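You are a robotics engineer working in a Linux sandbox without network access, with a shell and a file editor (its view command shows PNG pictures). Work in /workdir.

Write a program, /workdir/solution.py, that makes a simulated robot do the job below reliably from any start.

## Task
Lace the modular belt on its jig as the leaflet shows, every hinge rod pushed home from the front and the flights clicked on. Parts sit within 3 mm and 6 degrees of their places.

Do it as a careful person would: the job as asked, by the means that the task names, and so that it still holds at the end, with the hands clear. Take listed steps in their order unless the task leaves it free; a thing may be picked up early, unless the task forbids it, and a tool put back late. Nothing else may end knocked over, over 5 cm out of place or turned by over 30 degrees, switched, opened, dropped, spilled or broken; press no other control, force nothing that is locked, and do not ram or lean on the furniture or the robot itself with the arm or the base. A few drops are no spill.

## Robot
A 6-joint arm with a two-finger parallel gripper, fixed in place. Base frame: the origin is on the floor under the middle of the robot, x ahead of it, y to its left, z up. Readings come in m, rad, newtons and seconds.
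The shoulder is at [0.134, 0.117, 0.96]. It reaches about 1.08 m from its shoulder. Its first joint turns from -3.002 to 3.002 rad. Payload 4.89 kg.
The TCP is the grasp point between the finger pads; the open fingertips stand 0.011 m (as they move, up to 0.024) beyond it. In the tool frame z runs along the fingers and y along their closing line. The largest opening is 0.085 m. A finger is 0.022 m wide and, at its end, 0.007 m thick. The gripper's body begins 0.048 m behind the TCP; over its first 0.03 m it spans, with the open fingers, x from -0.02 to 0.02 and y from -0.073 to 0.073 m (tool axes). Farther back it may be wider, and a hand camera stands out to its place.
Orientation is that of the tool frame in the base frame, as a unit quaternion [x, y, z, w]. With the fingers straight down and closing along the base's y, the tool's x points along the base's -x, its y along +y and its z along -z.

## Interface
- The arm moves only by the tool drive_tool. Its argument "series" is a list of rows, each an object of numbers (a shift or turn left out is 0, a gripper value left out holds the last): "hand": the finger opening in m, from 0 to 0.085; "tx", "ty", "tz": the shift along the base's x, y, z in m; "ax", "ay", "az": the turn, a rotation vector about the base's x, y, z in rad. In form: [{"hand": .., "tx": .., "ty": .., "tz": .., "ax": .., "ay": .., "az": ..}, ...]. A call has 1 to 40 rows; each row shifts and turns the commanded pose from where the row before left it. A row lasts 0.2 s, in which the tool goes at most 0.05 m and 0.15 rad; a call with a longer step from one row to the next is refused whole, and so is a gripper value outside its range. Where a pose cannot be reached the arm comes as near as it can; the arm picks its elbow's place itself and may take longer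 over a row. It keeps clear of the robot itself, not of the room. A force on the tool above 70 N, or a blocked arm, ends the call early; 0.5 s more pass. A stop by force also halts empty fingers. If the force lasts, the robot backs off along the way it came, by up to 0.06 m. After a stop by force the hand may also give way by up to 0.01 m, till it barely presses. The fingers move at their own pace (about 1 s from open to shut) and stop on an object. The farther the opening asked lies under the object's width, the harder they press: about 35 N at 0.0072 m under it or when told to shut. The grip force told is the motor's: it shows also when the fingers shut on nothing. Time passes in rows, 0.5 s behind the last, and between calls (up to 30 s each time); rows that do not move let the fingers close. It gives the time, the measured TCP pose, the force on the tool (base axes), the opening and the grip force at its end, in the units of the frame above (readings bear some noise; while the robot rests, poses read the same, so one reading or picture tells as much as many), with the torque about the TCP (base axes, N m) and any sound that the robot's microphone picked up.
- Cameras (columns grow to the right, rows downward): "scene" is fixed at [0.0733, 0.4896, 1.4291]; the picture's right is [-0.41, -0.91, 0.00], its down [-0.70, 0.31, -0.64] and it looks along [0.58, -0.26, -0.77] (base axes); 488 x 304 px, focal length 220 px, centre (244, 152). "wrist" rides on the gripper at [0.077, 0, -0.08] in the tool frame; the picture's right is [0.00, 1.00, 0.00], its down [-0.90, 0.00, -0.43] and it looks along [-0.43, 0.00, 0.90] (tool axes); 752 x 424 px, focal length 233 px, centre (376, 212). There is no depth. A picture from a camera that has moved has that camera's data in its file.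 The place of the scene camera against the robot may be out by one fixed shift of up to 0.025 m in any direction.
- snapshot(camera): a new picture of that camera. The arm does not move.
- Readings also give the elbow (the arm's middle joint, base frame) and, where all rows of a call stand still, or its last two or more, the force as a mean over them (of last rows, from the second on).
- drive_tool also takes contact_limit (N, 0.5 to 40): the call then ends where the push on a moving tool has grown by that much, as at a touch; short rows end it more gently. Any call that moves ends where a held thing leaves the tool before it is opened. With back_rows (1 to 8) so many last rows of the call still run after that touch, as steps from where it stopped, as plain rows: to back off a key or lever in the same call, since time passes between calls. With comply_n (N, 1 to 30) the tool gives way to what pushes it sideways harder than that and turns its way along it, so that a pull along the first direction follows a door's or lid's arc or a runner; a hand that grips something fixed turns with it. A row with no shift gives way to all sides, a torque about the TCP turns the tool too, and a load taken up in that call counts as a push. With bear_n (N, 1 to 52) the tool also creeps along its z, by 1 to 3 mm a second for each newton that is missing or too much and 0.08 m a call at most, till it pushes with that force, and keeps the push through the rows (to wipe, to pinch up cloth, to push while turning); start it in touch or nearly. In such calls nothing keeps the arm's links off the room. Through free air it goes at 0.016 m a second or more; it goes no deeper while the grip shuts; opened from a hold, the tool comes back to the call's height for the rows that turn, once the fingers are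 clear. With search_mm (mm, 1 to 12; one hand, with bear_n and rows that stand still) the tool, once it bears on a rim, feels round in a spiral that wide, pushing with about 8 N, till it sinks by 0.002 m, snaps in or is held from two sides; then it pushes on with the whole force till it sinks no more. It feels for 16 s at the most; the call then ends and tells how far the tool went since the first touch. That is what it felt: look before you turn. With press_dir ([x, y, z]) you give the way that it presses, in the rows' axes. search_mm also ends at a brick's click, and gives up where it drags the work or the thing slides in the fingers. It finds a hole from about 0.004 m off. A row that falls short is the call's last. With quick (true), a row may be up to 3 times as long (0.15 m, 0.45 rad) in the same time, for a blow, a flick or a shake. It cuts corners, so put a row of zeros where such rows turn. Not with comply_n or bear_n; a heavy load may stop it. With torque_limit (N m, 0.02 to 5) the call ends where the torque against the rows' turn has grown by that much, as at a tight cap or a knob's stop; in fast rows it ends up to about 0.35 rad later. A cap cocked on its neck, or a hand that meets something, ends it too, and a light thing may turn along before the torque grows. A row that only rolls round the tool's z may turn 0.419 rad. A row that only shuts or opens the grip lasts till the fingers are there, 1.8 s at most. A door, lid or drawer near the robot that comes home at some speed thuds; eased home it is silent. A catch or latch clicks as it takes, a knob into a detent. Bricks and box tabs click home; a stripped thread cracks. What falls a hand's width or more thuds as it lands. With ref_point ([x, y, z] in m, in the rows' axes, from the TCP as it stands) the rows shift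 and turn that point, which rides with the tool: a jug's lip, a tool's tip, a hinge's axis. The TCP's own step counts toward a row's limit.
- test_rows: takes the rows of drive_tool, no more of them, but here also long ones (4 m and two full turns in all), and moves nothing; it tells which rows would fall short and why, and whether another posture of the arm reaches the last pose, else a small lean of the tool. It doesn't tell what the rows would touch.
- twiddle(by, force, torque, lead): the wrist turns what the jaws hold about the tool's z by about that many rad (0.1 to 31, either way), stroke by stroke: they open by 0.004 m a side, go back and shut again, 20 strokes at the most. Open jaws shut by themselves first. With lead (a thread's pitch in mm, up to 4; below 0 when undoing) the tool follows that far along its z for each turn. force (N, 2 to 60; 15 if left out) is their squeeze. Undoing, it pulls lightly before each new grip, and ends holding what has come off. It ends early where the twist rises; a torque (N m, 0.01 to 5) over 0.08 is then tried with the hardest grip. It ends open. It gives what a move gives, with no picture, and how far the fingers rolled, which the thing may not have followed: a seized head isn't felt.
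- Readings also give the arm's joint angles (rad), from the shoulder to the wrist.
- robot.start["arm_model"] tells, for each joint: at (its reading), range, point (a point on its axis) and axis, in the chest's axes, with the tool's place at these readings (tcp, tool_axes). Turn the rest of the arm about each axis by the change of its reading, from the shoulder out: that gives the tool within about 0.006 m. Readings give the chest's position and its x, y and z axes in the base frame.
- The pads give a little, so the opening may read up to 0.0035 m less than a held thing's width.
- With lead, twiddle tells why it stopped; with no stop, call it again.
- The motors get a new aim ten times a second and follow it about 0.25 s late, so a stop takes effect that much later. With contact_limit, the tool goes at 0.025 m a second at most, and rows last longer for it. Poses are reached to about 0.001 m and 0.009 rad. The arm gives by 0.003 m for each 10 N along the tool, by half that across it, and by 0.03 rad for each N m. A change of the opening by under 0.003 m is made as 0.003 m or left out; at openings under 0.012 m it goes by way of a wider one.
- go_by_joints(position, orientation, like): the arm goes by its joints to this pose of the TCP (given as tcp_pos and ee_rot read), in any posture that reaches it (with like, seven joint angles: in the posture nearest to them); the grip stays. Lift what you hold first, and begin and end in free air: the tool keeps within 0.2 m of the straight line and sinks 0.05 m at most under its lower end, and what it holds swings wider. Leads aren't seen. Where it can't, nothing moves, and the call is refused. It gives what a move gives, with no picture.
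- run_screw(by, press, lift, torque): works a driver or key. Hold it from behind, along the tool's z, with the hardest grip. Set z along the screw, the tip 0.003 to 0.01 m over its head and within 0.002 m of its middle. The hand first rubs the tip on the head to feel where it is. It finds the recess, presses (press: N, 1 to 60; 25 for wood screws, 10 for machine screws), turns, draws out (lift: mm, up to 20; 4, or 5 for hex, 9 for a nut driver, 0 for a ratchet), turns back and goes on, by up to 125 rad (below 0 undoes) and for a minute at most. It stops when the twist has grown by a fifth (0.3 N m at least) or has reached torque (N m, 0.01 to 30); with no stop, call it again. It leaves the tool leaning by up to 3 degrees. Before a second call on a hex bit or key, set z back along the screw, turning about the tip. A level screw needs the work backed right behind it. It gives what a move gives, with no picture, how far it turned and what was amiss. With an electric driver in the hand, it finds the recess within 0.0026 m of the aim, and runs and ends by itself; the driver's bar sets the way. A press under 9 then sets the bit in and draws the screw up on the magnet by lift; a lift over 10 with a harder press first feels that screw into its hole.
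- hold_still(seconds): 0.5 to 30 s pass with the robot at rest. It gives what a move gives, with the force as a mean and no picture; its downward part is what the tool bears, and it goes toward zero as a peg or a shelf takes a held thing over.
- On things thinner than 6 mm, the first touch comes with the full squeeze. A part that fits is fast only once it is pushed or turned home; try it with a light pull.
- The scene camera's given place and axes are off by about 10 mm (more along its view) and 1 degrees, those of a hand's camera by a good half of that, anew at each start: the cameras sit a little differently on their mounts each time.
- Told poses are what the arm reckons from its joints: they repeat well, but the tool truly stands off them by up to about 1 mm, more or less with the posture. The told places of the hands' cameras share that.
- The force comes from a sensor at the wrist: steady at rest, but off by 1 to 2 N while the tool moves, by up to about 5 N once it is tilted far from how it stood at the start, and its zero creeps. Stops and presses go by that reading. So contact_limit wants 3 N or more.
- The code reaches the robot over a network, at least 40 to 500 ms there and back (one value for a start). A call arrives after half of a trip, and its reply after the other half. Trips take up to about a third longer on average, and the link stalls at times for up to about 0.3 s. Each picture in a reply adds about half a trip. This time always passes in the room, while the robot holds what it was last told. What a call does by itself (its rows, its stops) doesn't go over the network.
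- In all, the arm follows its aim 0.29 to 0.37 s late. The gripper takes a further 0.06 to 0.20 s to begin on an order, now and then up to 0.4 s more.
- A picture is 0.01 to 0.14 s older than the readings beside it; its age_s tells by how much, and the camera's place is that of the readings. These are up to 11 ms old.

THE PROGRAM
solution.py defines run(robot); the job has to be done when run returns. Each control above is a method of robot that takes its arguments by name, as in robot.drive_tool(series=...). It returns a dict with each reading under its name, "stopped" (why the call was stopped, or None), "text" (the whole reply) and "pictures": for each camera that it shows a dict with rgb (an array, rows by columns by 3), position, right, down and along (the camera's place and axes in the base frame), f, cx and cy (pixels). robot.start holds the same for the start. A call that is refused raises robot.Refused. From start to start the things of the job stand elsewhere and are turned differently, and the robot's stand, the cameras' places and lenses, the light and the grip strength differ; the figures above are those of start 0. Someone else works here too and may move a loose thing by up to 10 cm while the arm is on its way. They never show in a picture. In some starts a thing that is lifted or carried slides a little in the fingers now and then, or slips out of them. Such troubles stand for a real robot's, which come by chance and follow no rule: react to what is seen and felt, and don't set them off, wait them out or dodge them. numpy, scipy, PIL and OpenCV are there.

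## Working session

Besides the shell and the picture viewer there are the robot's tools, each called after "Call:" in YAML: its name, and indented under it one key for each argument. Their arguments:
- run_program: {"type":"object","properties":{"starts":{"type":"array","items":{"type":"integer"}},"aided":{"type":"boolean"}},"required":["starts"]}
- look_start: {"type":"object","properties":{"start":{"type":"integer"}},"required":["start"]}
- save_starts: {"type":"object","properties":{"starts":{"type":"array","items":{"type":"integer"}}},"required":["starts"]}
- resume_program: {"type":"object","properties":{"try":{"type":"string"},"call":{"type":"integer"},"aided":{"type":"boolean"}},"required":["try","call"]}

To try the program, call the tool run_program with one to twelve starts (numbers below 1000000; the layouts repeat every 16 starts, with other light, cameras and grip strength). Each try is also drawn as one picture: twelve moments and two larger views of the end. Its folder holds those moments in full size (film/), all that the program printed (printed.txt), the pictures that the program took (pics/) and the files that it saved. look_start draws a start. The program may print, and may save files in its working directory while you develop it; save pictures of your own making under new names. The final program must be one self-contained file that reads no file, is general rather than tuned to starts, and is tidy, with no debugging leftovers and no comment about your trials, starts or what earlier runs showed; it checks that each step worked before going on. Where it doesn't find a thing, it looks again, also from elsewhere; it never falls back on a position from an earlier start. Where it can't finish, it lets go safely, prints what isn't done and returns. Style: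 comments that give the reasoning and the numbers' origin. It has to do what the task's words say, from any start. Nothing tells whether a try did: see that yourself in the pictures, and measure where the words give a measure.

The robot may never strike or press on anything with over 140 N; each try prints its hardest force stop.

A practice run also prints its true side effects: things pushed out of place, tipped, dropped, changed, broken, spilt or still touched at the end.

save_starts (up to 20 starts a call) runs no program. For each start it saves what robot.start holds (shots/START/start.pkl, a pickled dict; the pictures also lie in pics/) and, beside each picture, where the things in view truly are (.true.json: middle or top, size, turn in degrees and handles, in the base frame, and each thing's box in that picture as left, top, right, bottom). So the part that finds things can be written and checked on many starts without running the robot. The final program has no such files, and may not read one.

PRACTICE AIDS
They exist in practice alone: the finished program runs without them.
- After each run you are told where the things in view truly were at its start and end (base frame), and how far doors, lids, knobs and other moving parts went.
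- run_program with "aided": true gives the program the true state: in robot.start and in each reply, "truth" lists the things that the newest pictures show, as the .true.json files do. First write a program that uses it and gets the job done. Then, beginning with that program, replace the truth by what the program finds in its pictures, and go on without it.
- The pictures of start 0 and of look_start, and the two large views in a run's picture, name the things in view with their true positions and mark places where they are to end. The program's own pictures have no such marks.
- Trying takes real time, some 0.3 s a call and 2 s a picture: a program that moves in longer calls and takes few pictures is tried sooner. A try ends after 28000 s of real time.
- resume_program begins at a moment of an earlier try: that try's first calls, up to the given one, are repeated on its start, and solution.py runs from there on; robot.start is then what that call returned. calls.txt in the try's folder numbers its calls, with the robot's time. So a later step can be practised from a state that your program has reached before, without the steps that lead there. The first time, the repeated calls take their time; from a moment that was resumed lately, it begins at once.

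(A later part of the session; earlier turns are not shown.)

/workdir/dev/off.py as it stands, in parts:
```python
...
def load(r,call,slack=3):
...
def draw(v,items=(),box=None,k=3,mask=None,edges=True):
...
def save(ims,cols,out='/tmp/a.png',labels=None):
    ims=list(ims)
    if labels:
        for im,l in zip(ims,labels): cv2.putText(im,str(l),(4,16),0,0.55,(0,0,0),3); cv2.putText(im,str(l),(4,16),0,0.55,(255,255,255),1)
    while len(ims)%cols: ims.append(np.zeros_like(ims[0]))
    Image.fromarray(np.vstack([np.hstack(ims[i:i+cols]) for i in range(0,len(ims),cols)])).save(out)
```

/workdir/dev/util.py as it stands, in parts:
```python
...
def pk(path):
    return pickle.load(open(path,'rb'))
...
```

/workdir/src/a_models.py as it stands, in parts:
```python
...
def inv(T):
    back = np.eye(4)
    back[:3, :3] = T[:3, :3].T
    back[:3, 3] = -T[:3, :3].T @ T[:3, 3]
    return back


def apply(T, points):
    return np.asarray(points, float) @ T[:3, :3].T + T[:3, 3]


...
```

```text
[177]     studded module q=0.83 at [-265.   249.5  -15. ] yaw -22.8 tilt 0
[177]     flight q=0.92 at [195.9  -9.3  -5.2] yaw -199.7 tilt 1
[177]     flight q=0.85 at [286.2  20.8  -5.4] yaw -231.8 tilt 0
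[177]     flight q=0.84 at [337.2 176.6  -5.8] yaw -240.9 tilt 0
[177]     rod q=0.82 at [209.5 -89.7  -5.1] yaw -43.5 tilt 0
[177]     rod q=0.80 at [243.5 -88.8  -5.2] yaw -43.6 tilt 0
[177]     rod q=0.80 at [277.7 -87.9  -5.1] yaw -43.9 tilt 0
[177]     rod q=0.78 at [311.7 -86.9  -5.1] yaw -43.7 tilt 0
[177]     rod q=0.77 at [345.6 -85.9  -5. ] yaw -43.5 tilt 0
[177]     rod q=0.71 at [379.7 -84.9  -5.1] yaw -43.7 tilt 0
[177] > fit_part 5
[177]   > pick studded module q=0.83 at [-265.   249.5  -15. ] yaw -22.8 tilt 0
[177]     !! Trouble in pick : a studded module lies where the fingers cannot get at it
[177]   !! Trouble in fit_part : a studded module lies where the fingers cannot get at it
Traceback (most recent call last):
  File "solution.py", line 1426, in run
    _run(Spy(robot))
    ~~~~^^^^^^^^^^^^
  File "solution.py", line 1311, in run
    job.fit_part(index)
    ~~~~~~~~~~~~^^^^^^^
  File "solution.py", line 1390, in g
    out = f(self, *a, **k)
  File "solution.py", line 1284, in fit_part
    if self.pick(part):
       ~~~~~~~~~^^^^^^
  File "solution.py", line 1390, in g
    out = f(self, *a, **k)
  File "solution.py", line 1158, in pick
    grasp, direct = self.plan_grasp(part)
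                    ~~~~~~~~~~~~~~~^^^^^^
  File "solution.py", line 1154, in plan_grasp
    raise Trouble(f"a {part.shape.name} lies where the fingers cannot get at it")
<run_path>.Trouble: a studded module lies where the fingers cannot get at it

cpu 19.976824811999997 calls 177 pics 66

start 9: the program ran to its end; ended at 257 s after 114 calls; force stops 0; side effects: none; picture: runs/013_start9/film.png
truly, at the start (base frame, m): plain belt module middle [0.258, 0.726, 0.747], turned -48.0 degrees; studded belt module middle [0.135, 0.52, 0.75], turned -88.0 degrees; plain belt module middle [-0.042, 0.869, 0.747], turned 66.0 degrees; studded belt module middle [0.024, 0.714, 0.75], turned 136.0 degrees; plain belt module middle [0.447, 0.498, 0.747], turned -17.0 degrees; studded belt module middle [0.327, 0.58, 0.75], turned 136.0 degrees; plain belt module middle [-0.002, 0.601, 0.747], turned -45.0 degrees; hinge rod middle [0.447, 0.352, 0.759], turned -64.0 degrees; hinge rod middle [0.461, 0.321, 0.759], turned -64.0 degrees; hinge rod middle [0.476, 0.291, 0.759], turned -64.0 degrees; hinge rod middle [0.491, 0.26, 0.759], turned -64.0 degrees; belt flight middle [0.484, 0.43, 0.758], turned -25.0 degrees; belt flight middle [0.604, 0.425, 0.747], turned 102.0 degrees; belt flight middle [0.593, 0.322, 0.758], turned -44.0 degrees
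truly, at the end (base frame, m): plain belt module middle [0.212, 0.594, 0.771], turned -45.0 degrees; studded belt module middle [0.297, 0.51, 0.774], turned -44.0 degrees; studded belt module middle [0.02, 0.712, 0.75], turned 137.0 degrees; plain belt module middle [0.269, 0.537, 0.771], turned -45.0 degrees; studded belt module middle [0.24, 0.566, 0.774], turned -45.0 degrees; plain belt module middle [0.325, 0.481, 0.771], turned -44.0 degrees; belt flight middle [0.484, 0.43, 0.758], turned -25.0 degrees; belt flight middle [0.604, 0.425, 0.747], turned 102.0 degrees; belt flight middle [0.593, 0.322, 0.758], turned -44.0 degrees
]       snap
[110]       studded module q=0.94 at [-337.7  -46.5  -13.8] yaw -223.5 tilt 1 err [ 0.8  -0.17  1.27] yaw 0.5 tilt 0
[111]     drive11 {'contact_limit': 5} t=251.3 p=[-337.9  -46.6   -2.4] F=[-0.4  0.1 -0.8] w=72.3/0.0  
[112]     drive3  t=253.5 p=[-337.9  -46.7   -2.4] F=[-0.6  0.1 -0.7] w=56.1/42.8  
[113]     drive5  t=255.1 p=[-337.4  -46.9   40.9] F=[-0.6  0.1 -1.2] w=32.7/1.3 stopped in row 5: the held thing left the tool; the commanded pose is now the measured one {'stopped in row 5': 'the held thing left the tool; the commanded pose is now the measured one'}
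[113]     !! Trouble in pick : a part slipped out of the fingers
[113]   !! Trouble in fit_part : a part slipped out of the fingers
[113] > recover
[114]   drive4  t=256.8 p=[-337.4  -46.7   60.8] F=[-0.9  0.2 -0.5] w=0.0/34.2  
[114]   > put_down
[114]     !! Trouble in put_down : there is no room to put a studded module down
[114]   !! Trouble in recover : there is no room to put a studded module down
Traceback (most recent call last):
  File "solution.py", line 1311, in run
    job.fit_part(index)
    ~~~~~~~~~~~~^^^^^^^
  File "solution.py", line 1390, in g
    out = f(self, *a, **k)
  File "solution.py", line 1284, in fit_part
    if self.pick(part):
       ~~~~~~~~~^^^^^^
  File "solution.py", line 1390, in g
    out = f(self, *a, **k)
  File "solution.py", line 1181, in pick
    self.arm.move(raised(grasp.tool, HOVER))
    ~~~~~~~~~~~~~^^^^^^^^^^^^^^^^^^^^^^^^^^^
  File "solution.py", line 798, in move
    if not self.drive(rows_between(self.pose, goal, 20) + self.REST):
           ~~~~~~~~~~^^^^^^^^^^^^^^^^^^^^^^^^^^^^^^^^^^^^^^^^^^^^^^^
  File "solution.py", line 774, in drive
    raise Trouble("a part slipped out of the fingers")
<run_path>.Trouble: a part slipped out of the fingers

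During handling of the above exception, another exception occurred:

Traceback (most recent call last):
  File "solution.py", line 1426, in run
    _run(Spy(robot))
    ~~~~^^^^^^^^^^^^
  File "solution.py", line 1316, in run
    job.recover()
    ~~~~~~~~~~~^^
  File "solution.py", line 1390, in g
    out = f(self, *a, **k)
  File "solution.py", line 1294, in recover
    self.put_down()
    ~~~~~~~~~~~~~^^
  File "solution.py", line 1390, in g
    out = f(self, *a, **k)
  File "solution.py", line 1218, in put_down
    raise Trouble(f"there is no room to put a {held.shape.name} down")
<run_path>.Trouble: there is no room to put a studded module down

cpu 10.616035311000001 calls 114 pics 32

start 10: the program ran to its end; ended at 682 s after 311 calls; force stops 0; side effects: none; picture: runs/013_start10/film.png
truly, at the start (base frame, m): plain belt module middle [0.208, 0.604, 0.747], turned -161.0 degrees; studded belt module middle [0.339, 0.907, 0.75], turned 100.0 degrees; plain belt module middle [0.473, 0.442, 0.747], turned -110.0 degrees; studded belt module middle [0.135, 0.709, 0.75], turned 160.0 degrees; plain belt module middle [0.535, 0.656, 0.747], turned -23.0 degrees; studded belt module middle [0.383, 0.763, 0.75], turned -131.0 degrees; plain belt module middle [0.101, 0.919, 0.747], turned -34.0 degrees; hinge rod middle [0.597, 0.366, 0.759], turned -25.0 degrees; hinge rod middle [0.628, 0.352, 0.759], turned -25.0 degrees; hinge rod middle [0.658, 0.337, 0.759], turned -25.0 degrees; hinge rod middle [0.689, 0.323, 0.759], turned -25.0 degrees; hinge rod middle [0.72, 0.308, 0.759], turned -25.0 degrees; hinge rod middle [0.751, 0.294, 0.759], turned -25.0 degrees; belt flight middle [0.663, 0.527, 0.758], turned -65.0 degrees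; belt flight middle [0.591, 0.537, 0.758], turned -54.0 degrees; belt flight middle [0.82, 0.483, 0.758], turned -69.0 degrees
truly, at the end (base frame, m): plain belt module middle [0.353, 0.665, 0.771], turned -44.0 degrees; studded belt module middle [0.495, 0.524, 0.774], turned -45.0 degrees; plain belt module middle [0.467, 0.552, 0.771], turned -45.0 degrees; studded belt module middle [0.439, 0.58, 0.774], turned -44.0 degrees; plain belt module middle [0.41, 0.608, 0.771], turned -44.0 degrees; studded belt module middle [0.382, 0.637, 0.774], turned -45.0 degrees; plain belt module middle [0.524, 0.495, 0.771], turned -46.0 degrees; hinge rod middle [0.363, 0.646, 0.77], turned -44.0 degrees; hinge rod middle [0.392, 0.617, 0.77], turned -45.0 degrees; hinge rod middle [0.42, 0.589, 0.77], turned -43.0 degrees; hinge rod middle [0.449, 0.561, 0.77], turned -44.0 degrees; hinge rod middle [0.476, 0.533, 0.77], turned -44.0 degrees; hinge rod middle [0.504, 0.504, 0.77], turned -45.0 degrees; belt flight middle [0.382, 0.637, 0.797], turned -45.0 degrees; belt flight middle [0.495, 0.524, 0.797], turned 135.0 degrees; belt flight middle [0.439, 0.58, 0.797], turned -45.0 degrees
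6.   77.2  49.9] F=[ 0.4 -0.5 -0.7] w=56.2/24.4  
[286]   > put_down
[287]     drive31  t=633.4 p=[123.1 100.   52.3] F=[-0.8  0.6 -0. ] w=56.2/24.0  
[288]     drive24 {'contact_limit': 4} t=639.2 p=[123.1 100.2   7.2] F=[-0.9  0.6  1. ] w=56.2/25.0 stopped in row 24 {'stopped in row 24': "the force on the tool changed by as much as was asked; the commanded pose now lies on the row's line, as far along as the tool got"}
[288]     > let_go 0.0682
[289]       drive3  t=641.0 p=[123.  100.3   7.2] F=[-0.8  0.5  0.3] w=68.0/0.1  
[290]       drive5  t=642.8 p=[122.9 100.2  49.9] F=[-0.3  0.7 -0.2] w=68.0/0.1  
[290]   > pick flight q=1.00 at [120.  100.   -5.5] yaw -45.1 tilt 0
[291]     drive9  t=645.6 p=[120.3 100.   41.4] F=[-0.   0.3  0.5] w=68.0/0.0  
[292]     drive3  t=647.2 p=[120.3 100.   41.4] F=[0.1 0.1 0.4] w=72.0/0.1  
[292]     > inspect flight q=1.00 at [120.  100.   -5.5] yaw -45.1 tilt 0
[293]       snap
[293]       flight q=0.91 at [120.2  99.5  -5.1] yaw -44.9 tilt 1 err [-0.52 -0.33  2.27] yaw -179.9 tilt 0
[294]     drive11 {'contact_limit': 5} t=650.6 p=[120.3 100.3  -1.4] F=[0.2 0.1 0.5] w=72.0/0.0  
[295]     drive3  t=652.4 p=[120.3 100.3  -1.5] F=[-0.   0.   0.7] w=56.2/24.8  
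[296]     drive5  t=654.3 p=[120.2  99.2  41.2] F=[-0.2  0.1 -0.6] w=56.2/24.5  
[296]   > click_flight 15
[297]     drive9  t=656.9 p=[80.4  0.4 61.1] F=[ 0.4  0.2 -0.3] w=56.2/24.7  
[298]     snap
[298]     held: steady 207/0.87 [-0.26 -0.46 -0.03  0.05  0.01 -0.22] slid 219/0.91 [-0.19 -0.68  0.12  0.08  0.82 -0.16] err [-0.1   0.42  0.89] yaw -180.0 tilt 1
[299]     drive3  t=658.7 p=[79.4  0.1 44.5] F=[0.1 0.  0.1] w=56.2/24.9  
[300]     drive3  t=660.1 p=[80.4  0.6 43.6] F=[-0.1  0.1  0.3] w=56.2/24.8  
[301]     drive3  t=661.5 p=[78.9  0.6 44. ] F=[ 0.1 -0.1 -0.5] w=56.2/24.8  
[302]     drive22 {'contact_limit': 35} t=666.8 p=[79.5  1.1 33.9] F=[-0.6 -6.3 25.1] w=56.2/24.8 heard: snap {'heard': 'snap'}
[303]     drive3  t=668.2 p=[79.5  1.1 33.9] F=[-0.   0.1  0.5] w=56.2/24.7  
[303]     > let_go 0.068
[304]       drive3  t=670.0 p=[79.5  1.1 33.9] F=[0.1 0.4 0.2] w=68.4/0.0  
[305]       drive5  t=671.9 p=[79.4  1.3 77.2] F=[-0.1 -0.1 -0.5] w=68.4/0.0  
[306]   snap
[307] drive3  t=673.9 p=[79.4  1.3 77.2] F=[-0.2 -0.2 -0.4] w=85.3/0.1  
[308] drive18  t=678.4 p=[ -0.7 -40.  110.1] F=[ 0.1  0.3 -0.1] w=85.3/0.0  
[309] snap
[310] drive11  t=681.7 p=[  -0.2 -150.1  200.1] F=[-0.2  0.5 -0.2] w=85.3/0.1  
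[311] snap
cpu 15.863606829 calls 311 pics 68

start 11: the program ran to its end; ended at 248 s after 112 calls; force stops 0; side effects: none; picture: runs/013_start11/film.png
truly, at the start (base frame, m): plain belt module middle [0.46, 0.61, 0.747], turned -83.0 degrees; studded belt module middle [0.279, 0.574, 0.75], turned -167.0 degrees; plain belt module middle [0.34, 0.473, 0.747], turned 137.0 degrees; studded belt module middle [0.442, 0.76, 0.75], turned -11.0 degrees; plain belt module middle [0.563, 0.558, 0.747], turned -108.0 degrees; studded belt module middle [0.308, 0.692, 0.75], turned -39.0 degrees; plain belt module middle [0.156, 0.649, 0.747], turned -148.0 degrees; hinge rod middle [0.621, 0.339, 0.759], turned -55.0 degrees; hinge rod middle [0.641, 0.311, 0.759], turned -55.0 degrees; hinge rod middle [0.661, 0.283, 0.759], turned -55.0 degrees; hinge rod middle [0.68, 0.255, 0.759], turned -55.0 degrees; hinge rod middle [0.7, 0.228, 0.759], turned -55.0 degrees; hinge rod middle [0.72, 0.2, 0.759], turned -55.0 degrees; belt flight middle [0.645, 0.502, 0.758], turned -22.0 degrees; belt flight middle [0.779, 0.382, 0.758], turned -81.0 degrees; belt flight middle [0.804, 0.31, 0.758], turned -74.0 degrees
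truly, at the end (base frame, m): plain belt module middle [0.389, 0.559, 0.771], turned -45.0 degrees; studded belt module middle [0.417, 0.53, 0.774], turned -45.0 degrees; plain belt module middle [0.446, 0.502, 0.771], turned -45.0 degrees; studded belt module middle [0.442, 0.76, 0.75], turned -11.0 degrees; plain belt module middle [0.562, 0.553, 0.747], turned -109.0 degrees; studded belt module middle [0.474, 0.474, 0.774], turned -44.0 degrees; plain belt module middle [0.156, 0.649, 0.747], turned -148.0 degrees; belt flight middle [0.645, 0.502, 0.758], turned -22.0 degrees; belt flight middle [0.779, 0.382, 0.758], turned -81.0 degrees; leaflet middle [0.728, 0.74, 0.873], turned -56.0 degrees; rod rest middle [0.675, 0.272, 0.75], turned -55.0 degrees
.5 -16.2] yaw -108.1 tilt 1 err [ 1.04 -1.58  2.25] yaw -0.1 tilt 0
[108]     drive11 {'contact_limit': 5} t=240.8 p=[  4.2 122.2  -1.6] F=[-0.1  0.1 -0.2] w=72.3/0.0  
[109]     drive3  t=242.2 p=[  4.2 122.2  -1.8] F=[-0.1  0.6  0.1] w=72.3/0.0  
[110]     drive3  t=244.1 p=[  4.2 122.2  -1.7] F=[-0.4  0.6  0.2] w=56.0/25.4  
[111]     drive5  t=245.7 p=[  3.8 122.8  40.7] F=[-0.1  0.2 -0.4] w=43.5/1.1 stopped in row 5: the held thing left the tool; the commanded pose is now the measured one {'stopped in row 5': 'the held thing left the tool; the commanded pose is now the measured one'}
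[111]     !! Trouble in pick : a part slipped out of the fingers
[111]   !! Trouble in fit_part : a part slipped out of the fingers
[111] > recover
[112]   drive4  t=247.4 p=[  3.9 122.3  60.8] F=[ 0.   0.3 -0.2] w=0.0/21.0  
[112]   > put_down
[112]     !! Trouble in put_down : there is no room to put a plain module down
[112]   !! Trouble in recover : there is no room to put a plain module down
Traceback (most recent call last):
  File "solution.py", line 1311, in run
    job.fit_part(index)
    ~~~~~~~~~~~~^^^^^^^
  File "solution.py", line 1390, in g
    out = f(self, *a, **k)
  File "solution.py", line 1284, in fit_part
    if self.pick(part):
       ~~~~~~~~~^^^^^^
  File "solution.py", line 1390, in g
    out = f(self, *a, **k)
  File "solution.py", line 1181, in pick
    self.arm.move(raised(grasp.tool, HOVER))
    ~~~~~~~~~~~~~^^^^^^^^^^^^^^^^^^^^^^^^^^^
  File "solution.py", line 798, in move
    if not self.drive(rows_between(self.pose, goal, 20) + self.REST):
           ~~~~~~~~~~^^^^^^^^^^^^^^^^^^^^^^^^^^^^^^^^^^^^^^^^^^^^^^^
  File "solution.py", line 774, in drive
    raise Trouble("a part slipped out of the fingers")
<run_path>.Trouble: a part slipped out of the fingers

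During handling of the above exception, another exception occurred:

Traceback (most recent call last):
  File "solution.py", line 1426, in run
    _run(Spy(robot))
    ~~~~^^^^^^^^^^^^
  File "solution.py", line 1316, in run
    job.recover()
    ~~~~~~~~~~~^^
  File "solution.py", line 1390, in g
    out = f(self, *a, **k)
  File "solution.py", line 1294, in recover
    self.put_down()
    ~~~~~~~~~~~~~^^
  File "solution.py", line 1390, in g
    out = f(self, *a, **k)
  File "solution.py", line 1218, in put_down
    raise Trouble(f"there is no room to put a {held.shape.name} down")
<run_path>.Trouble: there is no room to put a plain module down

cpu 13.059555920000001 calls 112 pics 35

start 15: the program ran to its end; ended at 684 s after 299 calls; force stops 0; side effects: none; picture: runs/013_start15/film.png
truly, at the start (base frame, m): plain belt module middle [0.324, 0.823, 0.747], turned -147.0 degrees; studded belt module middle [0.225, 0.68, 0.75], turned -68.0 degrees; plain belt module middle [0.308, 0.446, 0.747], turned -19.0 degrees; studded belt module middle [0.151, 0.792, 0.75], turned 162.0 degrees; plain belt module middle [0.497, 0.646, 0.747], turned -135.0 degrees; studded belt module middle [0.133, 0.642, 0.75], turned -116.0 degrees; plain belt module middle [0.249, 0.554, 0.747], turned 137.0 degrees; hinge rod middle [0.505, 0.274, 0.759], turned -48.0 degrees; hinge rod middle [0.527, 0.248, 0.759], turned -48.0 degrees; hinge rod middle [0.55, 0.223, 0.759], turned -48.0 degrees; hinge rod middle [0.573, 0.198, 0.759], turned -48.0 degrees; hinge rod middle [0.595, 0.172, 0.759], turned -48.0 degrees; hinge rod middle [0.618, 0.147, 0.759], turned -48.0 degrees; belt flight middle [0.595, 0.465, 0.747], turned -93.0 degrees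; belt flight middle [0.751, 0.44, 0.758], turned -46.0 degrees; belt flight middle [0.849, 0.341, 0.758], turned -20.0 degrees
truly, at the end (base frame, m): plain belt module middle [0.559, 0.389, 0.771], turned -46.0 degrees; studded belt module middle [0.417, 0.531, 0.774], turned -44.0 degrees; plain belt module middle [0.445, 0.502, 0.771], turned -45.0 degrees; studded belt module middle [0.53, 0.418, 0.774], turned -45.0 degrees; plain belt module middle [0.389, 0.559, 0.771], turned -44.0 degrees; studded belt module middle [0.474, 0.474, 0.774], turned -45.0 degrees; plain belt module middle [0.502, 0.446, 0.771], turned -44.0 degrees; hinge rod middle [0.398, 0.54, 0.77], turned -44.0 degrees; hinge rod middle [0.427, 0.512, 0.77], turned -43.0 degrees; hinge rod middle [0.455, 0.483, 0.77], turned -45.0 degrees; hinge rod middle [0.482, 0.455, 0.77], turned -46.0 degrees; hinge rod middle [0.512, 0.427, 0.77], turned -44.0 degrees; hinge rod middle [0.54, 0.399, 0.77], turned -44.0 degrees; belt flight middle [0.53, 0.418, 0.797], turned -45.0 degrees; belt flight middle [0.417, 0.531, 0.797], turned -45.0 degrees; belt flight middle [0.474, 0.474, 0.797], turned -46.0 degrees
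0.9] F=[ 0.1  0.2 -0.1] w=55.9/37.7  
[273]     drive5  t=620.8 p=[85.7 98.3 44. ] F=[-0.3  0.  -0.6] w=55.9/38.2  
[273]   > put_down
[274]     drive40  t=630.0 p=[240.5  -6.3  87.5] F=[-0.5 -0.2  0.2] w=55.9/38.3  
[275]     drive10  t=632.9 p=[258.  -17.7  47. ] F=[-0.6 -0.1  0.3] w=55.9/38.2  
[276]     drive24 {'contact_limit': 4} t=638.5 p=[258.5 -20.8  -0.8] F=[-0.6 -0.4  0.3] w=55.9/38.4  
[276]     > let_go 0.0679
[277]       drive3  t=640.4 p=[258.5 -20.8  -0.8] F=[-0.5 -0.4  0.8] w=68.4/0.0  
[278]       drive5  t=642.3 p=[258.2 -21.2  41.9] F=[-0.7 -0.6  0.1] w=68.4/0.1  
[278]   > pick flight q=1.00 at [240.  -20.   -5.5] yaw -225.0 tilt 0
[279]     drive18  t=646.8 p=[239.6 -19.5  41.7] F=[ 0.8 -0.4  0.2] w=68.4/0.1  
[280]     drive3  t=648.2 p=[239.6 -19.5  41.8] F=[ 0.6 -0.4  0.2] w=72.3/0.1  
[280]     > inspect flight q=1.00 at [240.  -20.   -5.5] yaw -225.0 tilt 0
[281]       snap
[281]       flight q=0.93 at [239.5 -21.8  -5.2] yaw -224.6 tilt 1 err [-1.39 -0.41  1.2 ] yaw -179.6 tilt 0
[282]     drive3  t=650.2 p=[239.8 -21.8  40.6] F=[ 0.8 -0.   0.2] w=72.3/0.1  
[283]     drive11 {'contact_limit': 5} t=653.2 p=[239.8 -21.9  -1.3] F=[ 0.7 -0.3 -0.3] w=72.3/0.0  
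[284]     drive3  t=655.3 p=[239.8 -21.9  -1.2] F=[ 0.6 -0.1  0.1] w=55.9/37.9  
[285]     drive5  t=657.2 p=[239.4 -21.8  42.1] F=[ 0.8 -0.1 -0.6] w=55.9/38.1  
[285]   > click_flight 15
[286]     drive10  t=660.1 p=[80.2 -0.  60.5] F=[ 0.6 -0.1 -0.6] w=55.9/38.4  
[287]     snap
[287]     held: steady 221/0.85 [-0.33 -0.53 -0.11  0.03 -0.1  -0.1 ] slid 234/0.90 [-0.24 -0.65 -0.4   0.15 -0.82  0.03] err [-0.9  -0.61  1.1 ] yaw 179.9 tilt 0
[288]     drive3  t=662.0 p=[80.4  0.1 45.1] F=[ 0.6 -0.4 -0. ] w=55.9/38.4  
[289]     drive3  t=663.5 p=[79.9  0.9 44.3] F=[ 0.4 -0.1 -0.3] w=55.9/38.4  
[290]     drive22 {'contact_limit': 35} t=668.7 p=[80.1  1.1 33.1] F=[-0.7 -7.3 25.2] w=55.9/38.4 heard: snap {'heard': 'snap'}
[291]     drive3  t=670.2 p=[80.1  1.1 33.2] F=[ 3.1 -1.6  0.7] w=55.9/38.5  
[291]     > let_go 0.068
[292]       drive3  t=671.9 p=[79.7  1.2 33.1] F=[ 0.6 -0.1  0.1] w=68.4/0.1  
[293]       drive5  t=673.7 p=[80.   1.6 75.8] F=[ 0.6  0.  -0.6] w=68.4/0.1  
[294]   snap
[295] drive3  t=675.9 p=[80.   1.6 75.7] F=[ 0.8 -0.1 -0.4] w=85.3/0.0  
[296] drive18  t=680.4 p=[ -0.1 -40.2 110.7] F=[ 0.8 -0.2 -0.5] w=85.3/0.0  
[297] snap
[298] drive11  t=683.8 p=[  -0.1 -149.4  199.9] F=[ 0.5 -0.1 -0.1] w=85.3/0.2  
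[299] snap
cpu 23.828389211999998 calls 299 pics 67
```

```bash
cd /workdir
for s in 1 2 3 4 5 6 7 8 9 10 11 15; do echo "== $s $(stat -c %y runs/013_start$s/printed.txt | cut -c12-19)"; grep -E "jig \[|leaflet \[|!! Trouble in (pick|lay|push|click|put|insp)|out of reach" runs/013_start$s/printed.txt | cut -c1-150 | awk '!(/leaflet/ && n++==0)' | head -7; done
```

```text
== 1 07:08:34
[18]     jig [368.14 509.43 765.42] -44.88814655773041 mount [-0.12  2.77  6.11] [ 0.33  0.59 -0.04]
[20]     leaflet [ 99.9 256.5 -24. ] -60.11785822804335
== 2 07:01:40
[22]     jig [508.81 579.87 764.94] -45.03532224609442 mount [ 7.24  3.51 -3.14] [ 0.41 -0.03 -0.42]
[24]     leaflet [ 71.1 256.4 -24. ] -38.6795029135451
[109]     !! Trouble in pick : a plain module lies where the fingers cannot get at it
[135]     !! Trouble in pick : a plain module lies where the fingers cannot get at it
[159]     !! Trouble in pick : a plain module lies where the fingers cannot get at it
[183]     !! Trouble in pick : a plain module lies where the fingers cannot get at it
[208]     !! Trouble in pick : a plain module lies where the fingers cannot get at it
== 3 06:57:47
[18]     jig [368.63 509.51 765.21] -44.98519458360314 mount [2.17 5.24 3.72] [ 0.2  -0.35  0.18]
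[20]     leaflet [102.3 225.2 -24. ] -30.29408060631258
[54]     !! Trouble in lay_module : a part slipped out of the fingers
[107]     !! Trouble in pick : a part slipped out of the fingers
[108]     !! Trouble in put_down : there is no room to put a studded module down
== 4 07:02:14
[18]     jig [530.63 345.88 764.96] -45.07509800932395 mount [1.09 5.13 5.72] [0.19 0.54 0.05]
[20]     leaflet [  7.3 260.6 -24. ] -50.230342950783
== 5 07:06:44
[18]     jig [509.17 509.74 766.09] -44.96951796126132 mount [-3.18 -1.07  5.51] [ 0.56 -0.2   0.28]
[20]     leaflet [ 52.7 249.2 -24. ] -40.00095206115344
== 6 06:57:05
[18]     jig [438.25 508.8  765.04] -44.95827792435615 mount [-2.67  9.13  1.39] [-0.23 -0.13 -0.45]
[20]     leaflet [ 86.9 227.7 -24. ] -45.87950765362718
[79]     !! Trouble in pick : a part slipped out of the fingers
[80]     !! Trouble in put_down : there is no room to put a studded module down
== 7 07:04:06
[22]     jig [474.28 615.25 766.13] -44.96704314917924 mount [-2.83  1.55  0.25] [-0.01 -0.17  0.67]
[24]     leaflet [166.6 250.1 -24. ] -26.289423222422666
[109]       !! Trouble in inspect : a plain module is no longer where it was
[109]     !! Trouble in pick : a plain module is no longer where it was
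[168]       !! Trouble in inspect : a plain module is no longer where it was
[168]     !! Trouble in pick : a plain module is no longer where it was
[196]       !! Trouble in inspect : a plain module is no longer where it was
== 8 07:00:26
[18]     jig [437.76 579.56 765.07] -44.98020721382766 mount [-5.83  5.05 15.28] [ 0.71 -0.23 -0.26]
[20]     leaflet [ 30.3 218.2 -24. ] -41.579475479999005
[105]     !! Trouble in pick : a studded module lies where the fingers cannot get at it
[121]     !! Trouble in pick : a studded module lies where the fingers cannot get at it
[135]     !! Trouble in pick : a studded module lies where the fingers cannot get at it
[149]     !! Trouble in pick : a studded module lies where the fingers cannot get at it
[163]     !! Trouble in pick : a studded module lies where the fingers cannot get at it
== 9 06:58:55
[20]     jig [297.32 509.12 765.03] -44.745187291584024 mount [5.31 6.71 5.22] [0.38 0.6  0.43]
[22]     leaflet [ 56.  274.6 -24. ] -46.074163823271434
[113]     !! Trouble in pick : a part slipped out of the fingers
[114]     !! Trouble in put_down : there is no room to put a studded module down
== 10 07:07:05
[18]     jig [438.16 579.55 765.49] -45.09774328273546 mount [-1.98  3.72 -9.29] [ 0.06  0.48 -0.18]
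[20]     leaflet [ 64.5 204.8 -24. ] -42.111563006610346
== 11 06:58:27
[20]     jig [474.36 472.87 765.26] -45.070660718791814 mount [ 1.5  -2.97 -7.71] [-0.29 -0.43  0.22]
[22]     leaflet [-27.3 279.3 -24. ] -55.47925534455413
[111]     !! Trouble in pick : a part slipped out of the fingers
[112]     !! Trouble in put_down : there is no room to put a plain module down
== 15 07:08:03
[18]     jig [472.74 473.4  764.5 ] -45.015458954632194 mount [ 2.15 -5.63 -2.13] [ 0.15 -0.3   0.27]
[20]     leaflet [-12.4 245.  -24. ] -39.81143363181007
```

```bash
cd /workdir && sed -n '/^\[4[6-9]\]/,/^\[7[0-2]\]/p' runs/013_start3/printed.txt | cut -c1-170 | head -42; echo; grep -E "held:" runs/013_start1/printed.txt | cut -c1-190 | sed -n 8,13p;  sed -n '/fit_part 12/,/fit_part 13/p' runs/013_start1/printed.txt | cut -c1-170
```

```text
[46]   snap
[46] > fit_part 1
[46]   > pick studded module q=0.93 at [-148.2  -81.4  -13.7] yaw -32.6 tilt 0
[47]     drive8  t=92.8 p=[-148.   -80.6   47. ] F=[ 0.2  0.2 -0.8] w=68.5/0.0  
[48]     drive3  t=94.2 p=[-148.   -80.6   46.9] F=[ 0.4  0.5 -0.5] w=72.4/0.0  
[48]     > inspect studded module q=0.93 at [-148.2  -81.4  -13.7] yaw -32.6 tilt 0
[49]       snap
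[49]       studded module q=0.94 at [-147.8  -81.4  -13.6] yaw -32.7 tilt 1 err [1.59 0.42 1.44] yaw 0.3 tilt 0
[50]     drive11 {'contact_limit': 5} t=97.4 p=[-148.5  -81.7    4.3] F=[ 0.4  0.6 -0.5] w=72.4/0.1  
[51]     drive3  t=99.4 p=[-148.5  -81.7    4.5] F=[ 0.6  0.7 -0.4] w=56.0/43.4  
[52]     drive5  t=101.3 p=[-148.6  -81.6   47. ] F=[ 1.   0.1 -1.4] w=56.0/42.7  
[53]     drive3  t=102.7 p=[-147.7  -81.3   46.9] F=[ 0.4  0.6 -1. ] w=56.0/43.5  
[53]   > lay_module 1
[54]     drive9  t=104.2 p=[-124.9  -53.3   59.9] F=[ 0.2  0.4 -0.5] w=12.5/0.6 stopped in row 5: the held thing left the tool; the commanded pose is now the measured one
[54]     !! Trouble in lay_module : a part slipped out of the fingers
[54]   !! Trouble in fit_part : a part slipped out of the fingers
[54] > recover
[55]   drive4  t=105.8 p=[-124.5  -53.3   79.6] F=[ 0.3  0.6 -0.8] w=0.0/34.5  
[55]   > put_down
[56]     drive7  t=108.0 p=[-81.  -99.7  50.1] F=[ 0.7  1.  -0.7] w=0.0/34.6  
[57]     drive24 {'contact_limit': 4} t=113.6 p=[ -80.9 -100.2    1.9] F=[ 0.1  0.6 -0.1] w=0.0/34.7  
[57]     > let_go 0.012
[58]       drive3  t=115.3 p=[ -80.8 -100.3    1.9] F=[-0.1  0.6 -0.2] w=12.0/0.0  
[59]       drive5  t=117.1 p=[ -80.8 -100.2   44.8] F=[ 0.3  0.7 -0.5] w=12.0/0.0  
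[59]   > take_stock
[60]     drive3  t=119.5 p=[ -80.8 -100.2   44.7] F=[ 0.4  0.6 -0.5] w=85.3/0.0  
[61]     drive20  t=124.3 p=[ -0.6 -49.7 150. ] F=[ 0.4 -0.4 -0.4] w=85.3/0.1  
[62]     snap
[63]     drive13  t=128.3 p=[260.4 -60.4 140.4] F=[ 0.1  0.4 -0.8] w=85.3/0.1  
[64]     snap
[65]     drive11  t=132.6 p=[239.2 120.4 150. ] F=[ 0.4 -0.  -0.9] w=85.3/0.0  
[66]     snap
[67]     drive9  t=135.7 p=[  0.2 109.7 150.1] F=[ 1.2  0.4 -0.3] w=85.3/0.0  
[68]     snap
[69]     drive14  t=139.6 p=[-279.6  -30.2  150.4] F=[ 0.5  0.6 -0.7] w=85.3/0.0  
[70]     snap

[156]     held: steady 96/0.66 [ 0.07 -0.03 -0.01  0.   -0.04 -0.09] slid 115/0.79 [-5.22  0.2   7.99 -0.02 -4.18  0.23] err [0.71 0.27 1.73] yaw 0.0 tilt 1
[170]     held: steady 102/0.71 [-0.11 -0.09 -0.02  0.   -0.06  0.15] slid 113/0.78 [-4.86 -0.1   6.93  0.01 -3.39  0.12] err [0.15 0.46 0.72] yaw -0.2 tilt 1
[187]     held: steady 103/0.71 [-0.53  0.   -0.04  0.   -0.02 -0.14] slid 112/0.78 [-5.59 -0.04  7.3   0.   -3.67 -0.24] err [0.34 0.93 0.99] yaw 0.3 tilt 1
[201]     held: steady 97/0.66 [ 0.3  -0.18  0.05  0.    0.05 -0.04] slid 109/0.75 [-2.16 -0.22  3.36  0.01 -1.01 -0.03] err [0.48 0.1  1.86] yaw 0.1 tilt 0
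[219]     held: steady 104/0.72 [-0.4   0.42 -0.04 -0.01 -0.02 -0.22] slid 105/0.72 [ 0.04  0.45 -0.73 -0.02  0.23 -0.17] err [0.62 1.17 0.9 ] yaw -0.5 tilt 0
[234]     held: steady 111/0.76 [ 0.13  0.12  0.03 -0.    0.05 -0.19] slid 121/0.83 [-2.35  0.13  3.5  -0.   -1.19 -0.23] err [0.8  0.06 1.44] yaw 0.4 tilt 1
[227] > fit_part 12
[227]   > pick rod q=0.81 at [306.9 -64.1  -5.5] yaw -25.4 tilt 0
[228]     drive13  t=581.2 p=[318.2 -95.8  54.9] F=[-0.1 -1.   0.8] w=22.4/0.1  
[228]     > inspect rod q=0.81 at [306.9 -64.1  -5.5] yaw -25.4 tilt 0
[229]       snap
[229]       rod q=0.88 at [306.6 -64.3  -5.8] yaw -25.3 tilt 0 err [0.04 0.51 0.73] yaw -0.3 tilt 0
[230]     drive11 {'contact_limit': 5} t=585.1 p=[318.6 -95.9  11.5] F=[-0.2 -0.5  0.7] w=22.4/0.0  
[231]     drive3  t=587.6 p=[318.6 -95.9  11.6] F=[-0.3 -0.6  0.7] w=10.9/37.1  
[232]     drive5  t=589.6 p=[317.6 -96.1  55.5] F=[-0.2 -0.8 -0.3] w=10.9/37.2  
[232]   > push_rod 12
[233]     drive12  t=593.2 p=[  99.8 -100.3   51.1] F=[-0.2 -0.9  0.6] w=10.9/36.6  
[234]     snap
[234]     held: steady 111/0.76 [ 0.13  0.12  0.03 -0.    0.05 -0.19] slid 121/0.83 [-2.35  0.13  3.5  -0.   -1.19 -0.23] err [0.8  0.06 1.44] yaw 0.4 tilt 1
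[235]     drive7 {'contact_limit': 5} t=596.4 p=[  99.9 -100.3   24.7] F=[-0.4 -0.8  0.2] w=10.9/36.9  
[236]     drive3  t=598.1 p=[  99.8 -100.3   23.7] F=[-0.1 -0.6  0.6] w=10.9/37.2  
[237]     drive3  t=599.8 p=[  99.7 -100.4   23.7] F=[-0.2 -0.5  0.5] w=10.9/36.9  
[238]     drive3  t=601.5 p=[ 100.7 -100.    24.7] F=[-0.  -0.7  0.2] w=10.9/37.0  
[239]     drive34 {'contact_limit': 35} t=609.4 p=[101.3 -39.2  24.4] F=[  0.8 -19.7   4.1] w=10.9/36.3  
[240]     drive3  t=611.0 p=[101.5 -39.5  24.2] F=[-3.7 -1.2  0.3] w=10.9/36.8  
[240]     > let_go 0.022
[241]       drive3  t=613.1 p=[102.3 -39.4  24.2] F=[-0.1 -1.1  0.3] w=22.4/0.0  
[242]       drive5  t=615.2 p=[102.3 -39.4  67.1] F=[-0.2 -0.8  0. ] w=22.4/0.1  
[243]   snap
[243] > fit_part 13
```

```bash
cd /workdir && cat > /tmp/v.py <<'E'
exec(open('/workdir/dev/off.py').read())
r='/workdir/runs/013_start1'
ims=[]
for c in (234,243,294):
    job,v=load(r,c)
    th=v.truth['things'] if isinstance(v.truth,dict) else v.truth
    print(c,[(apply(inv(job.jig),np.array(t['centre']))*1e3).round(1).tolist() for t in th if t['name']=='hinge rod'])
    ims.append(draw(v,[],box=(176,60,576,330),k=2))
save(ims,2,labels=(234,243,294))
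E
python3 /tmp/v.py
```

```text
234 [[-100.2, -7.3, 4.6], [-60.6, -7.3, 4.6], [-19.6, -7.4, 4.6], [20.0, -7.5, 4.6], [99.1, -67.0, 32.6]]
243 [[-100.2, -7.3, 4.6], [-60.6, -7.3, 4.6], [-19.6, -7.4, 4.6], [20.0, -7.5, 4.6], [60.3, -6.9, 4.6], [100.6, -6.2, 4.5]]
294 [[-100.2, -7.3, 4.6], [-60.6, -7.3, 4.6], [-19.6, -7.4, 4.6], [19.3, -6.8, 4.6], [60.3, -6.9, 4.6], [99.9, -12.6, 4.6]]
```

View /tmp/a.png

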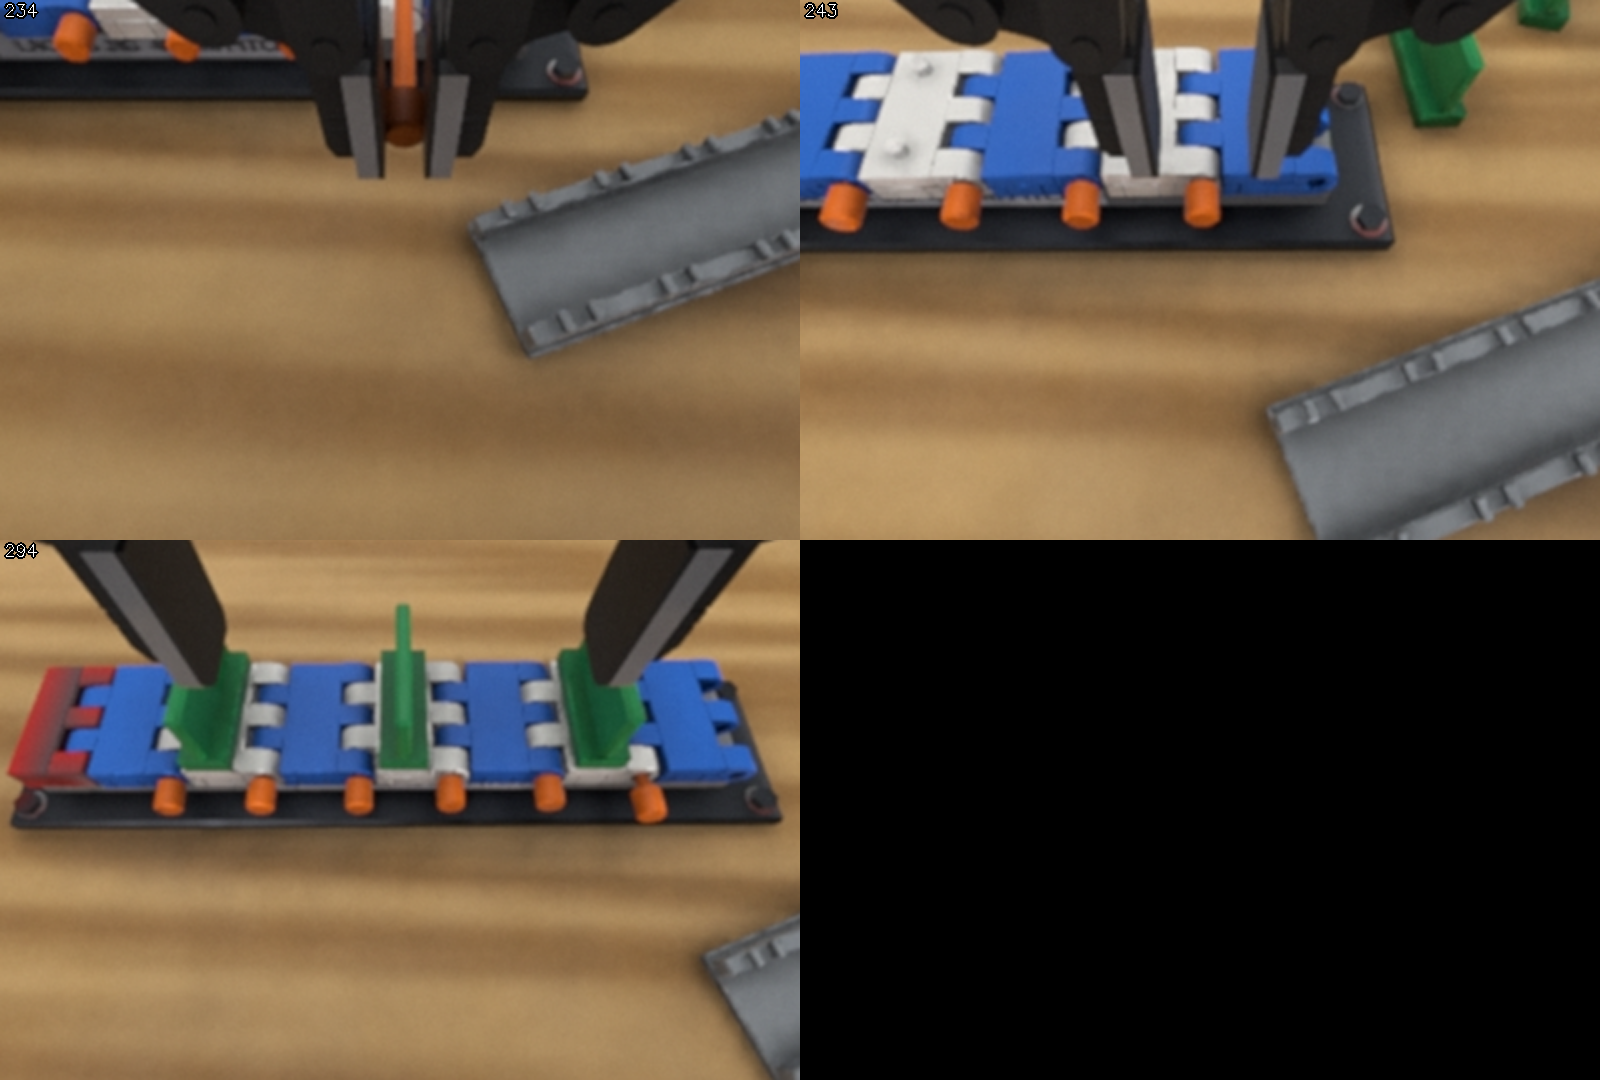

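```bash
cd /workdir && cat > /tmp/v.py <<'E'
exec(open('/workdir/dev/off.py').read())
r='/workdir/runs/013_start1'
for f in sorted(glob.glob(r+'/s*.pkl')):
    c=int(f[-7:-4])
    if c<243: continue
    d=pk(f); jig=d['state']['jig']; th=d['truth']; th=th['things'] if isinstance(th,dict) else th
    print(c,[(apply(inv(jig),np.array(t['centre']))*1e3).round(1).tolist()[:2] for t in th if t['name']=='hinge rod'])
E
python3 /tmp/v.py; sed -n '/fit_part 13/,/fit_part 15/p' runs/013_start1/printed.txt | cut -c1-130 | grep -v inspect
```

```text
243 [[-100.2, -7.3], [-60.6, -7.3], [-19.6, -7.4], [20.0, -7.5], [60.3, -6.9], [100.6, -6.2]]
246 [[100.6, -6.2]]
251 [[-60.6, -7.3], [-19.6, -7.4], [20.0, -7.5]]
259 [[-100.2, -7.3], [-60.6, -7.3], [-19.6, -7.4], [20.0, -7.5]]
263 []
269 [[-100.2, -7.3], [20.0, -7.5], [60.3, -6.9], [100.6, -6.2]]
275 [[-100.2, -7.3], [-60.6, -7.3], [-19.6, -7.4], [19.3, -6.8], [60.3, -6.9], [100.6, -6.2]]
278 []
283 [[-19.6, -7.4], [19.3, -6.8], [60.3, -6.9]]
291 [[-19.6, -7.4], [19.3, -6.8], [60.3, -6.9], [99.9, -12.6]]
294 [[-100.2, -7.3], [-60.6, -7.3], [-19.6, -7.4], [19.3, -6.8], [60.3, -6.9], [99.9, -12.6]]
296 [[-100.2, -7.3], [-60.6, -7.3], [-19.6, -7.4], [19.3, -6.8], [60.3, -6.9], [99.9, -12.6]]
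[243] > fit_part 13
[243]   > pick flight q=0.94 at [204.1  47.3  -5.1] yaw -223.0 tilt 2
[244]     drive17  t=620.4 p=[203.8  46.6  41.4] F=[-0.3 -0.8  0.8] w=22.4/0.1  
[245]     drive3  t=622.9 p=[203.8  46.6  41.5] F=[-0.2 -0.6  0.8] w=72.1/0.1  
[246]       snap
[246]       flight q=0.93 at [203.9  47.   -5.8] yaw -222.8 tilt 0 err [-0.17  0.82  1.8 ] yaw -179.8 tilt 0
[247]     drive11 {'contact_limit': 5} t=626.9 p=[203.9  46.6  -2.6] F=[-0.1 -1.   0.4] w=72.1/0.0  
[248]     drive3  t=628.9 p=[203.8  46.3  -2.6] F=[-0.4 -1.   0.5] w=56.1/36.1  
[249]     drive5  t=631.0 p=[204.7  47.   40.7] F=[-0.1 -0.4 -0.4] w=56.1/36.4  
[249]   > click_flight 13
[250]     drive28  t=637.7 p=[-80.2   0.3  60.7] F=[-0.3 -0.7 -0.2] w=56.1/36.7  
[251]     snap
[251]     held: steady 195/0.71 [ 0.02 -0.1  -0.03 -0.02 -0.1   0.1 ] slid 204/0.74 [ 0.21 -0.29 -0.73 -0.21 -1.8  -0.09] err [0.4
[252]     drive3  t=640.0 p=[-80.2   0.2  44. ] F=[-0.1 -0.4 -0.1] w=56.1/36.0  
[253]     drive3  t=641.6 p=[-79.7  -0.5  43.2] F=[-0.2 -0.5  0.1] w=56.1/35.7  
[254]     drive3  t=643.4 p=[-80.5   0.3  44.1] F=[-0.1 -0.6  0.1] w=56.1/36.6  
[255]     drive23 {'contact_limit': 35} t=649.0 p=[-80.2   0.4  32.7] F=[ 1.  -7.9 27.2] w=56.1/36.8 heard: snap {'heard': 'snap'}
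[256]     drive3  t=650.6 p=[-80.2   0.3  32.8] F=[-0.1 -1.6  2.9] w=56.1/36.4  
[256]     > let_go 0.068
[257]       drive3  t=652.8 p=[-80.2   0.4  31.9] F=[ 0.1 -1.   0.1] w=68.3/0.1  
[258]       drive5  t=654.8 p=[-80.2   0.9  74.6] F=[ 0.1 -1.2 -0.1] w=68.3/0.0  
[259]   snap
[259] > fit_part 14
[259]   > pick flight q=0.84 at [275.5 105.8  -5.6] yaw -240.0 tilt 0
[260]     drive40  t=664.6 p=[217.4  88.1  89.9] F=[-0.1 -0.7 -0.1] w=68.3/0.0  
[261]     drive10  t=667.8 p=[276.4 105.1  41. ] F=[ 0.1 -1.1  0.5] w=68.3/0.2  
[262]     drive3  t=669.5 p=[276.4 105.1  41.1] F=[-0.3 -1.3  0.5] w=72.4/0.1  
[263]       snap
[263]       flight q=0.93 at [275.7 106.   -5.6] yaw -240.1 tilt 1 err [ 0.24 -0.05  2.06] yaw 179.9 tilt 0
[264]     drive3  t=672.0 p=[276.3 106.2  41.1] F=[-0.2 -1.1  0.4] w=72.4/0.1  
[265]     drive11 {'contact_limit': 5} t=675.3 p=[276.2 106.1  -2.1] F=[-0.5 -1.1  0.5] w=72.4/0.0  
[266]     drive3  t=677.6 p=[276.  106.2  -2.1] F=[-0.1 -0.9  0.4] w=56.1/36.3  
[267]     drive5  t=679.6 p=[275.9 106.2  41.4] F=[-0.1 -0.8 -0.3] w=56.1/36.1  
[267]   > click_flight 14
[268]     drive31  t=686.9 p=[-0.4 -0.1 61.2] F=[ 0.1 -0.8  0. ] w=56.1/36.0  
[269]     snap
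[269]     held: steady 164/0.60 [ 0.8  -0.36  0.05 -0.01 -0.11 -0.02] slid 178/0.65 [ 0.66 -0.5  -0.19 -0.2  -1.57 -0.19] err [0.7
[270]     drive3  t=689.3 p=[-1.3 -0.3 43.7] F=[-0.2 -0.8 -0.2] w=56.1/35.9  
[271]     drive22 {'contact_limit': 35} t=694.8 p=[-0.8  0.1 34. ] F=[ 0.1 -8.  29.3] w=56.1/36.2 heard: snap {'heard': 'snap'}
[272]     drive3  t=696.5 p=[-0.7  0.1 34.1] F=[-0.5 -1.8  3.4] w=56.1/36.5  
[272]     > let_go 0.068
[273]       drive3  t=698.9 p=[-0.7  0.1 33.6] F=[-0.1 -1.   0.1] w=68.3/0.0  
[274]       drive5  t=701.0 p=[-0.7  0.1 76.3] F=[ 0.1 -0.5 -0.4] w=68.3/0.1  
[275]   snap
[275] > fit_part 15
```

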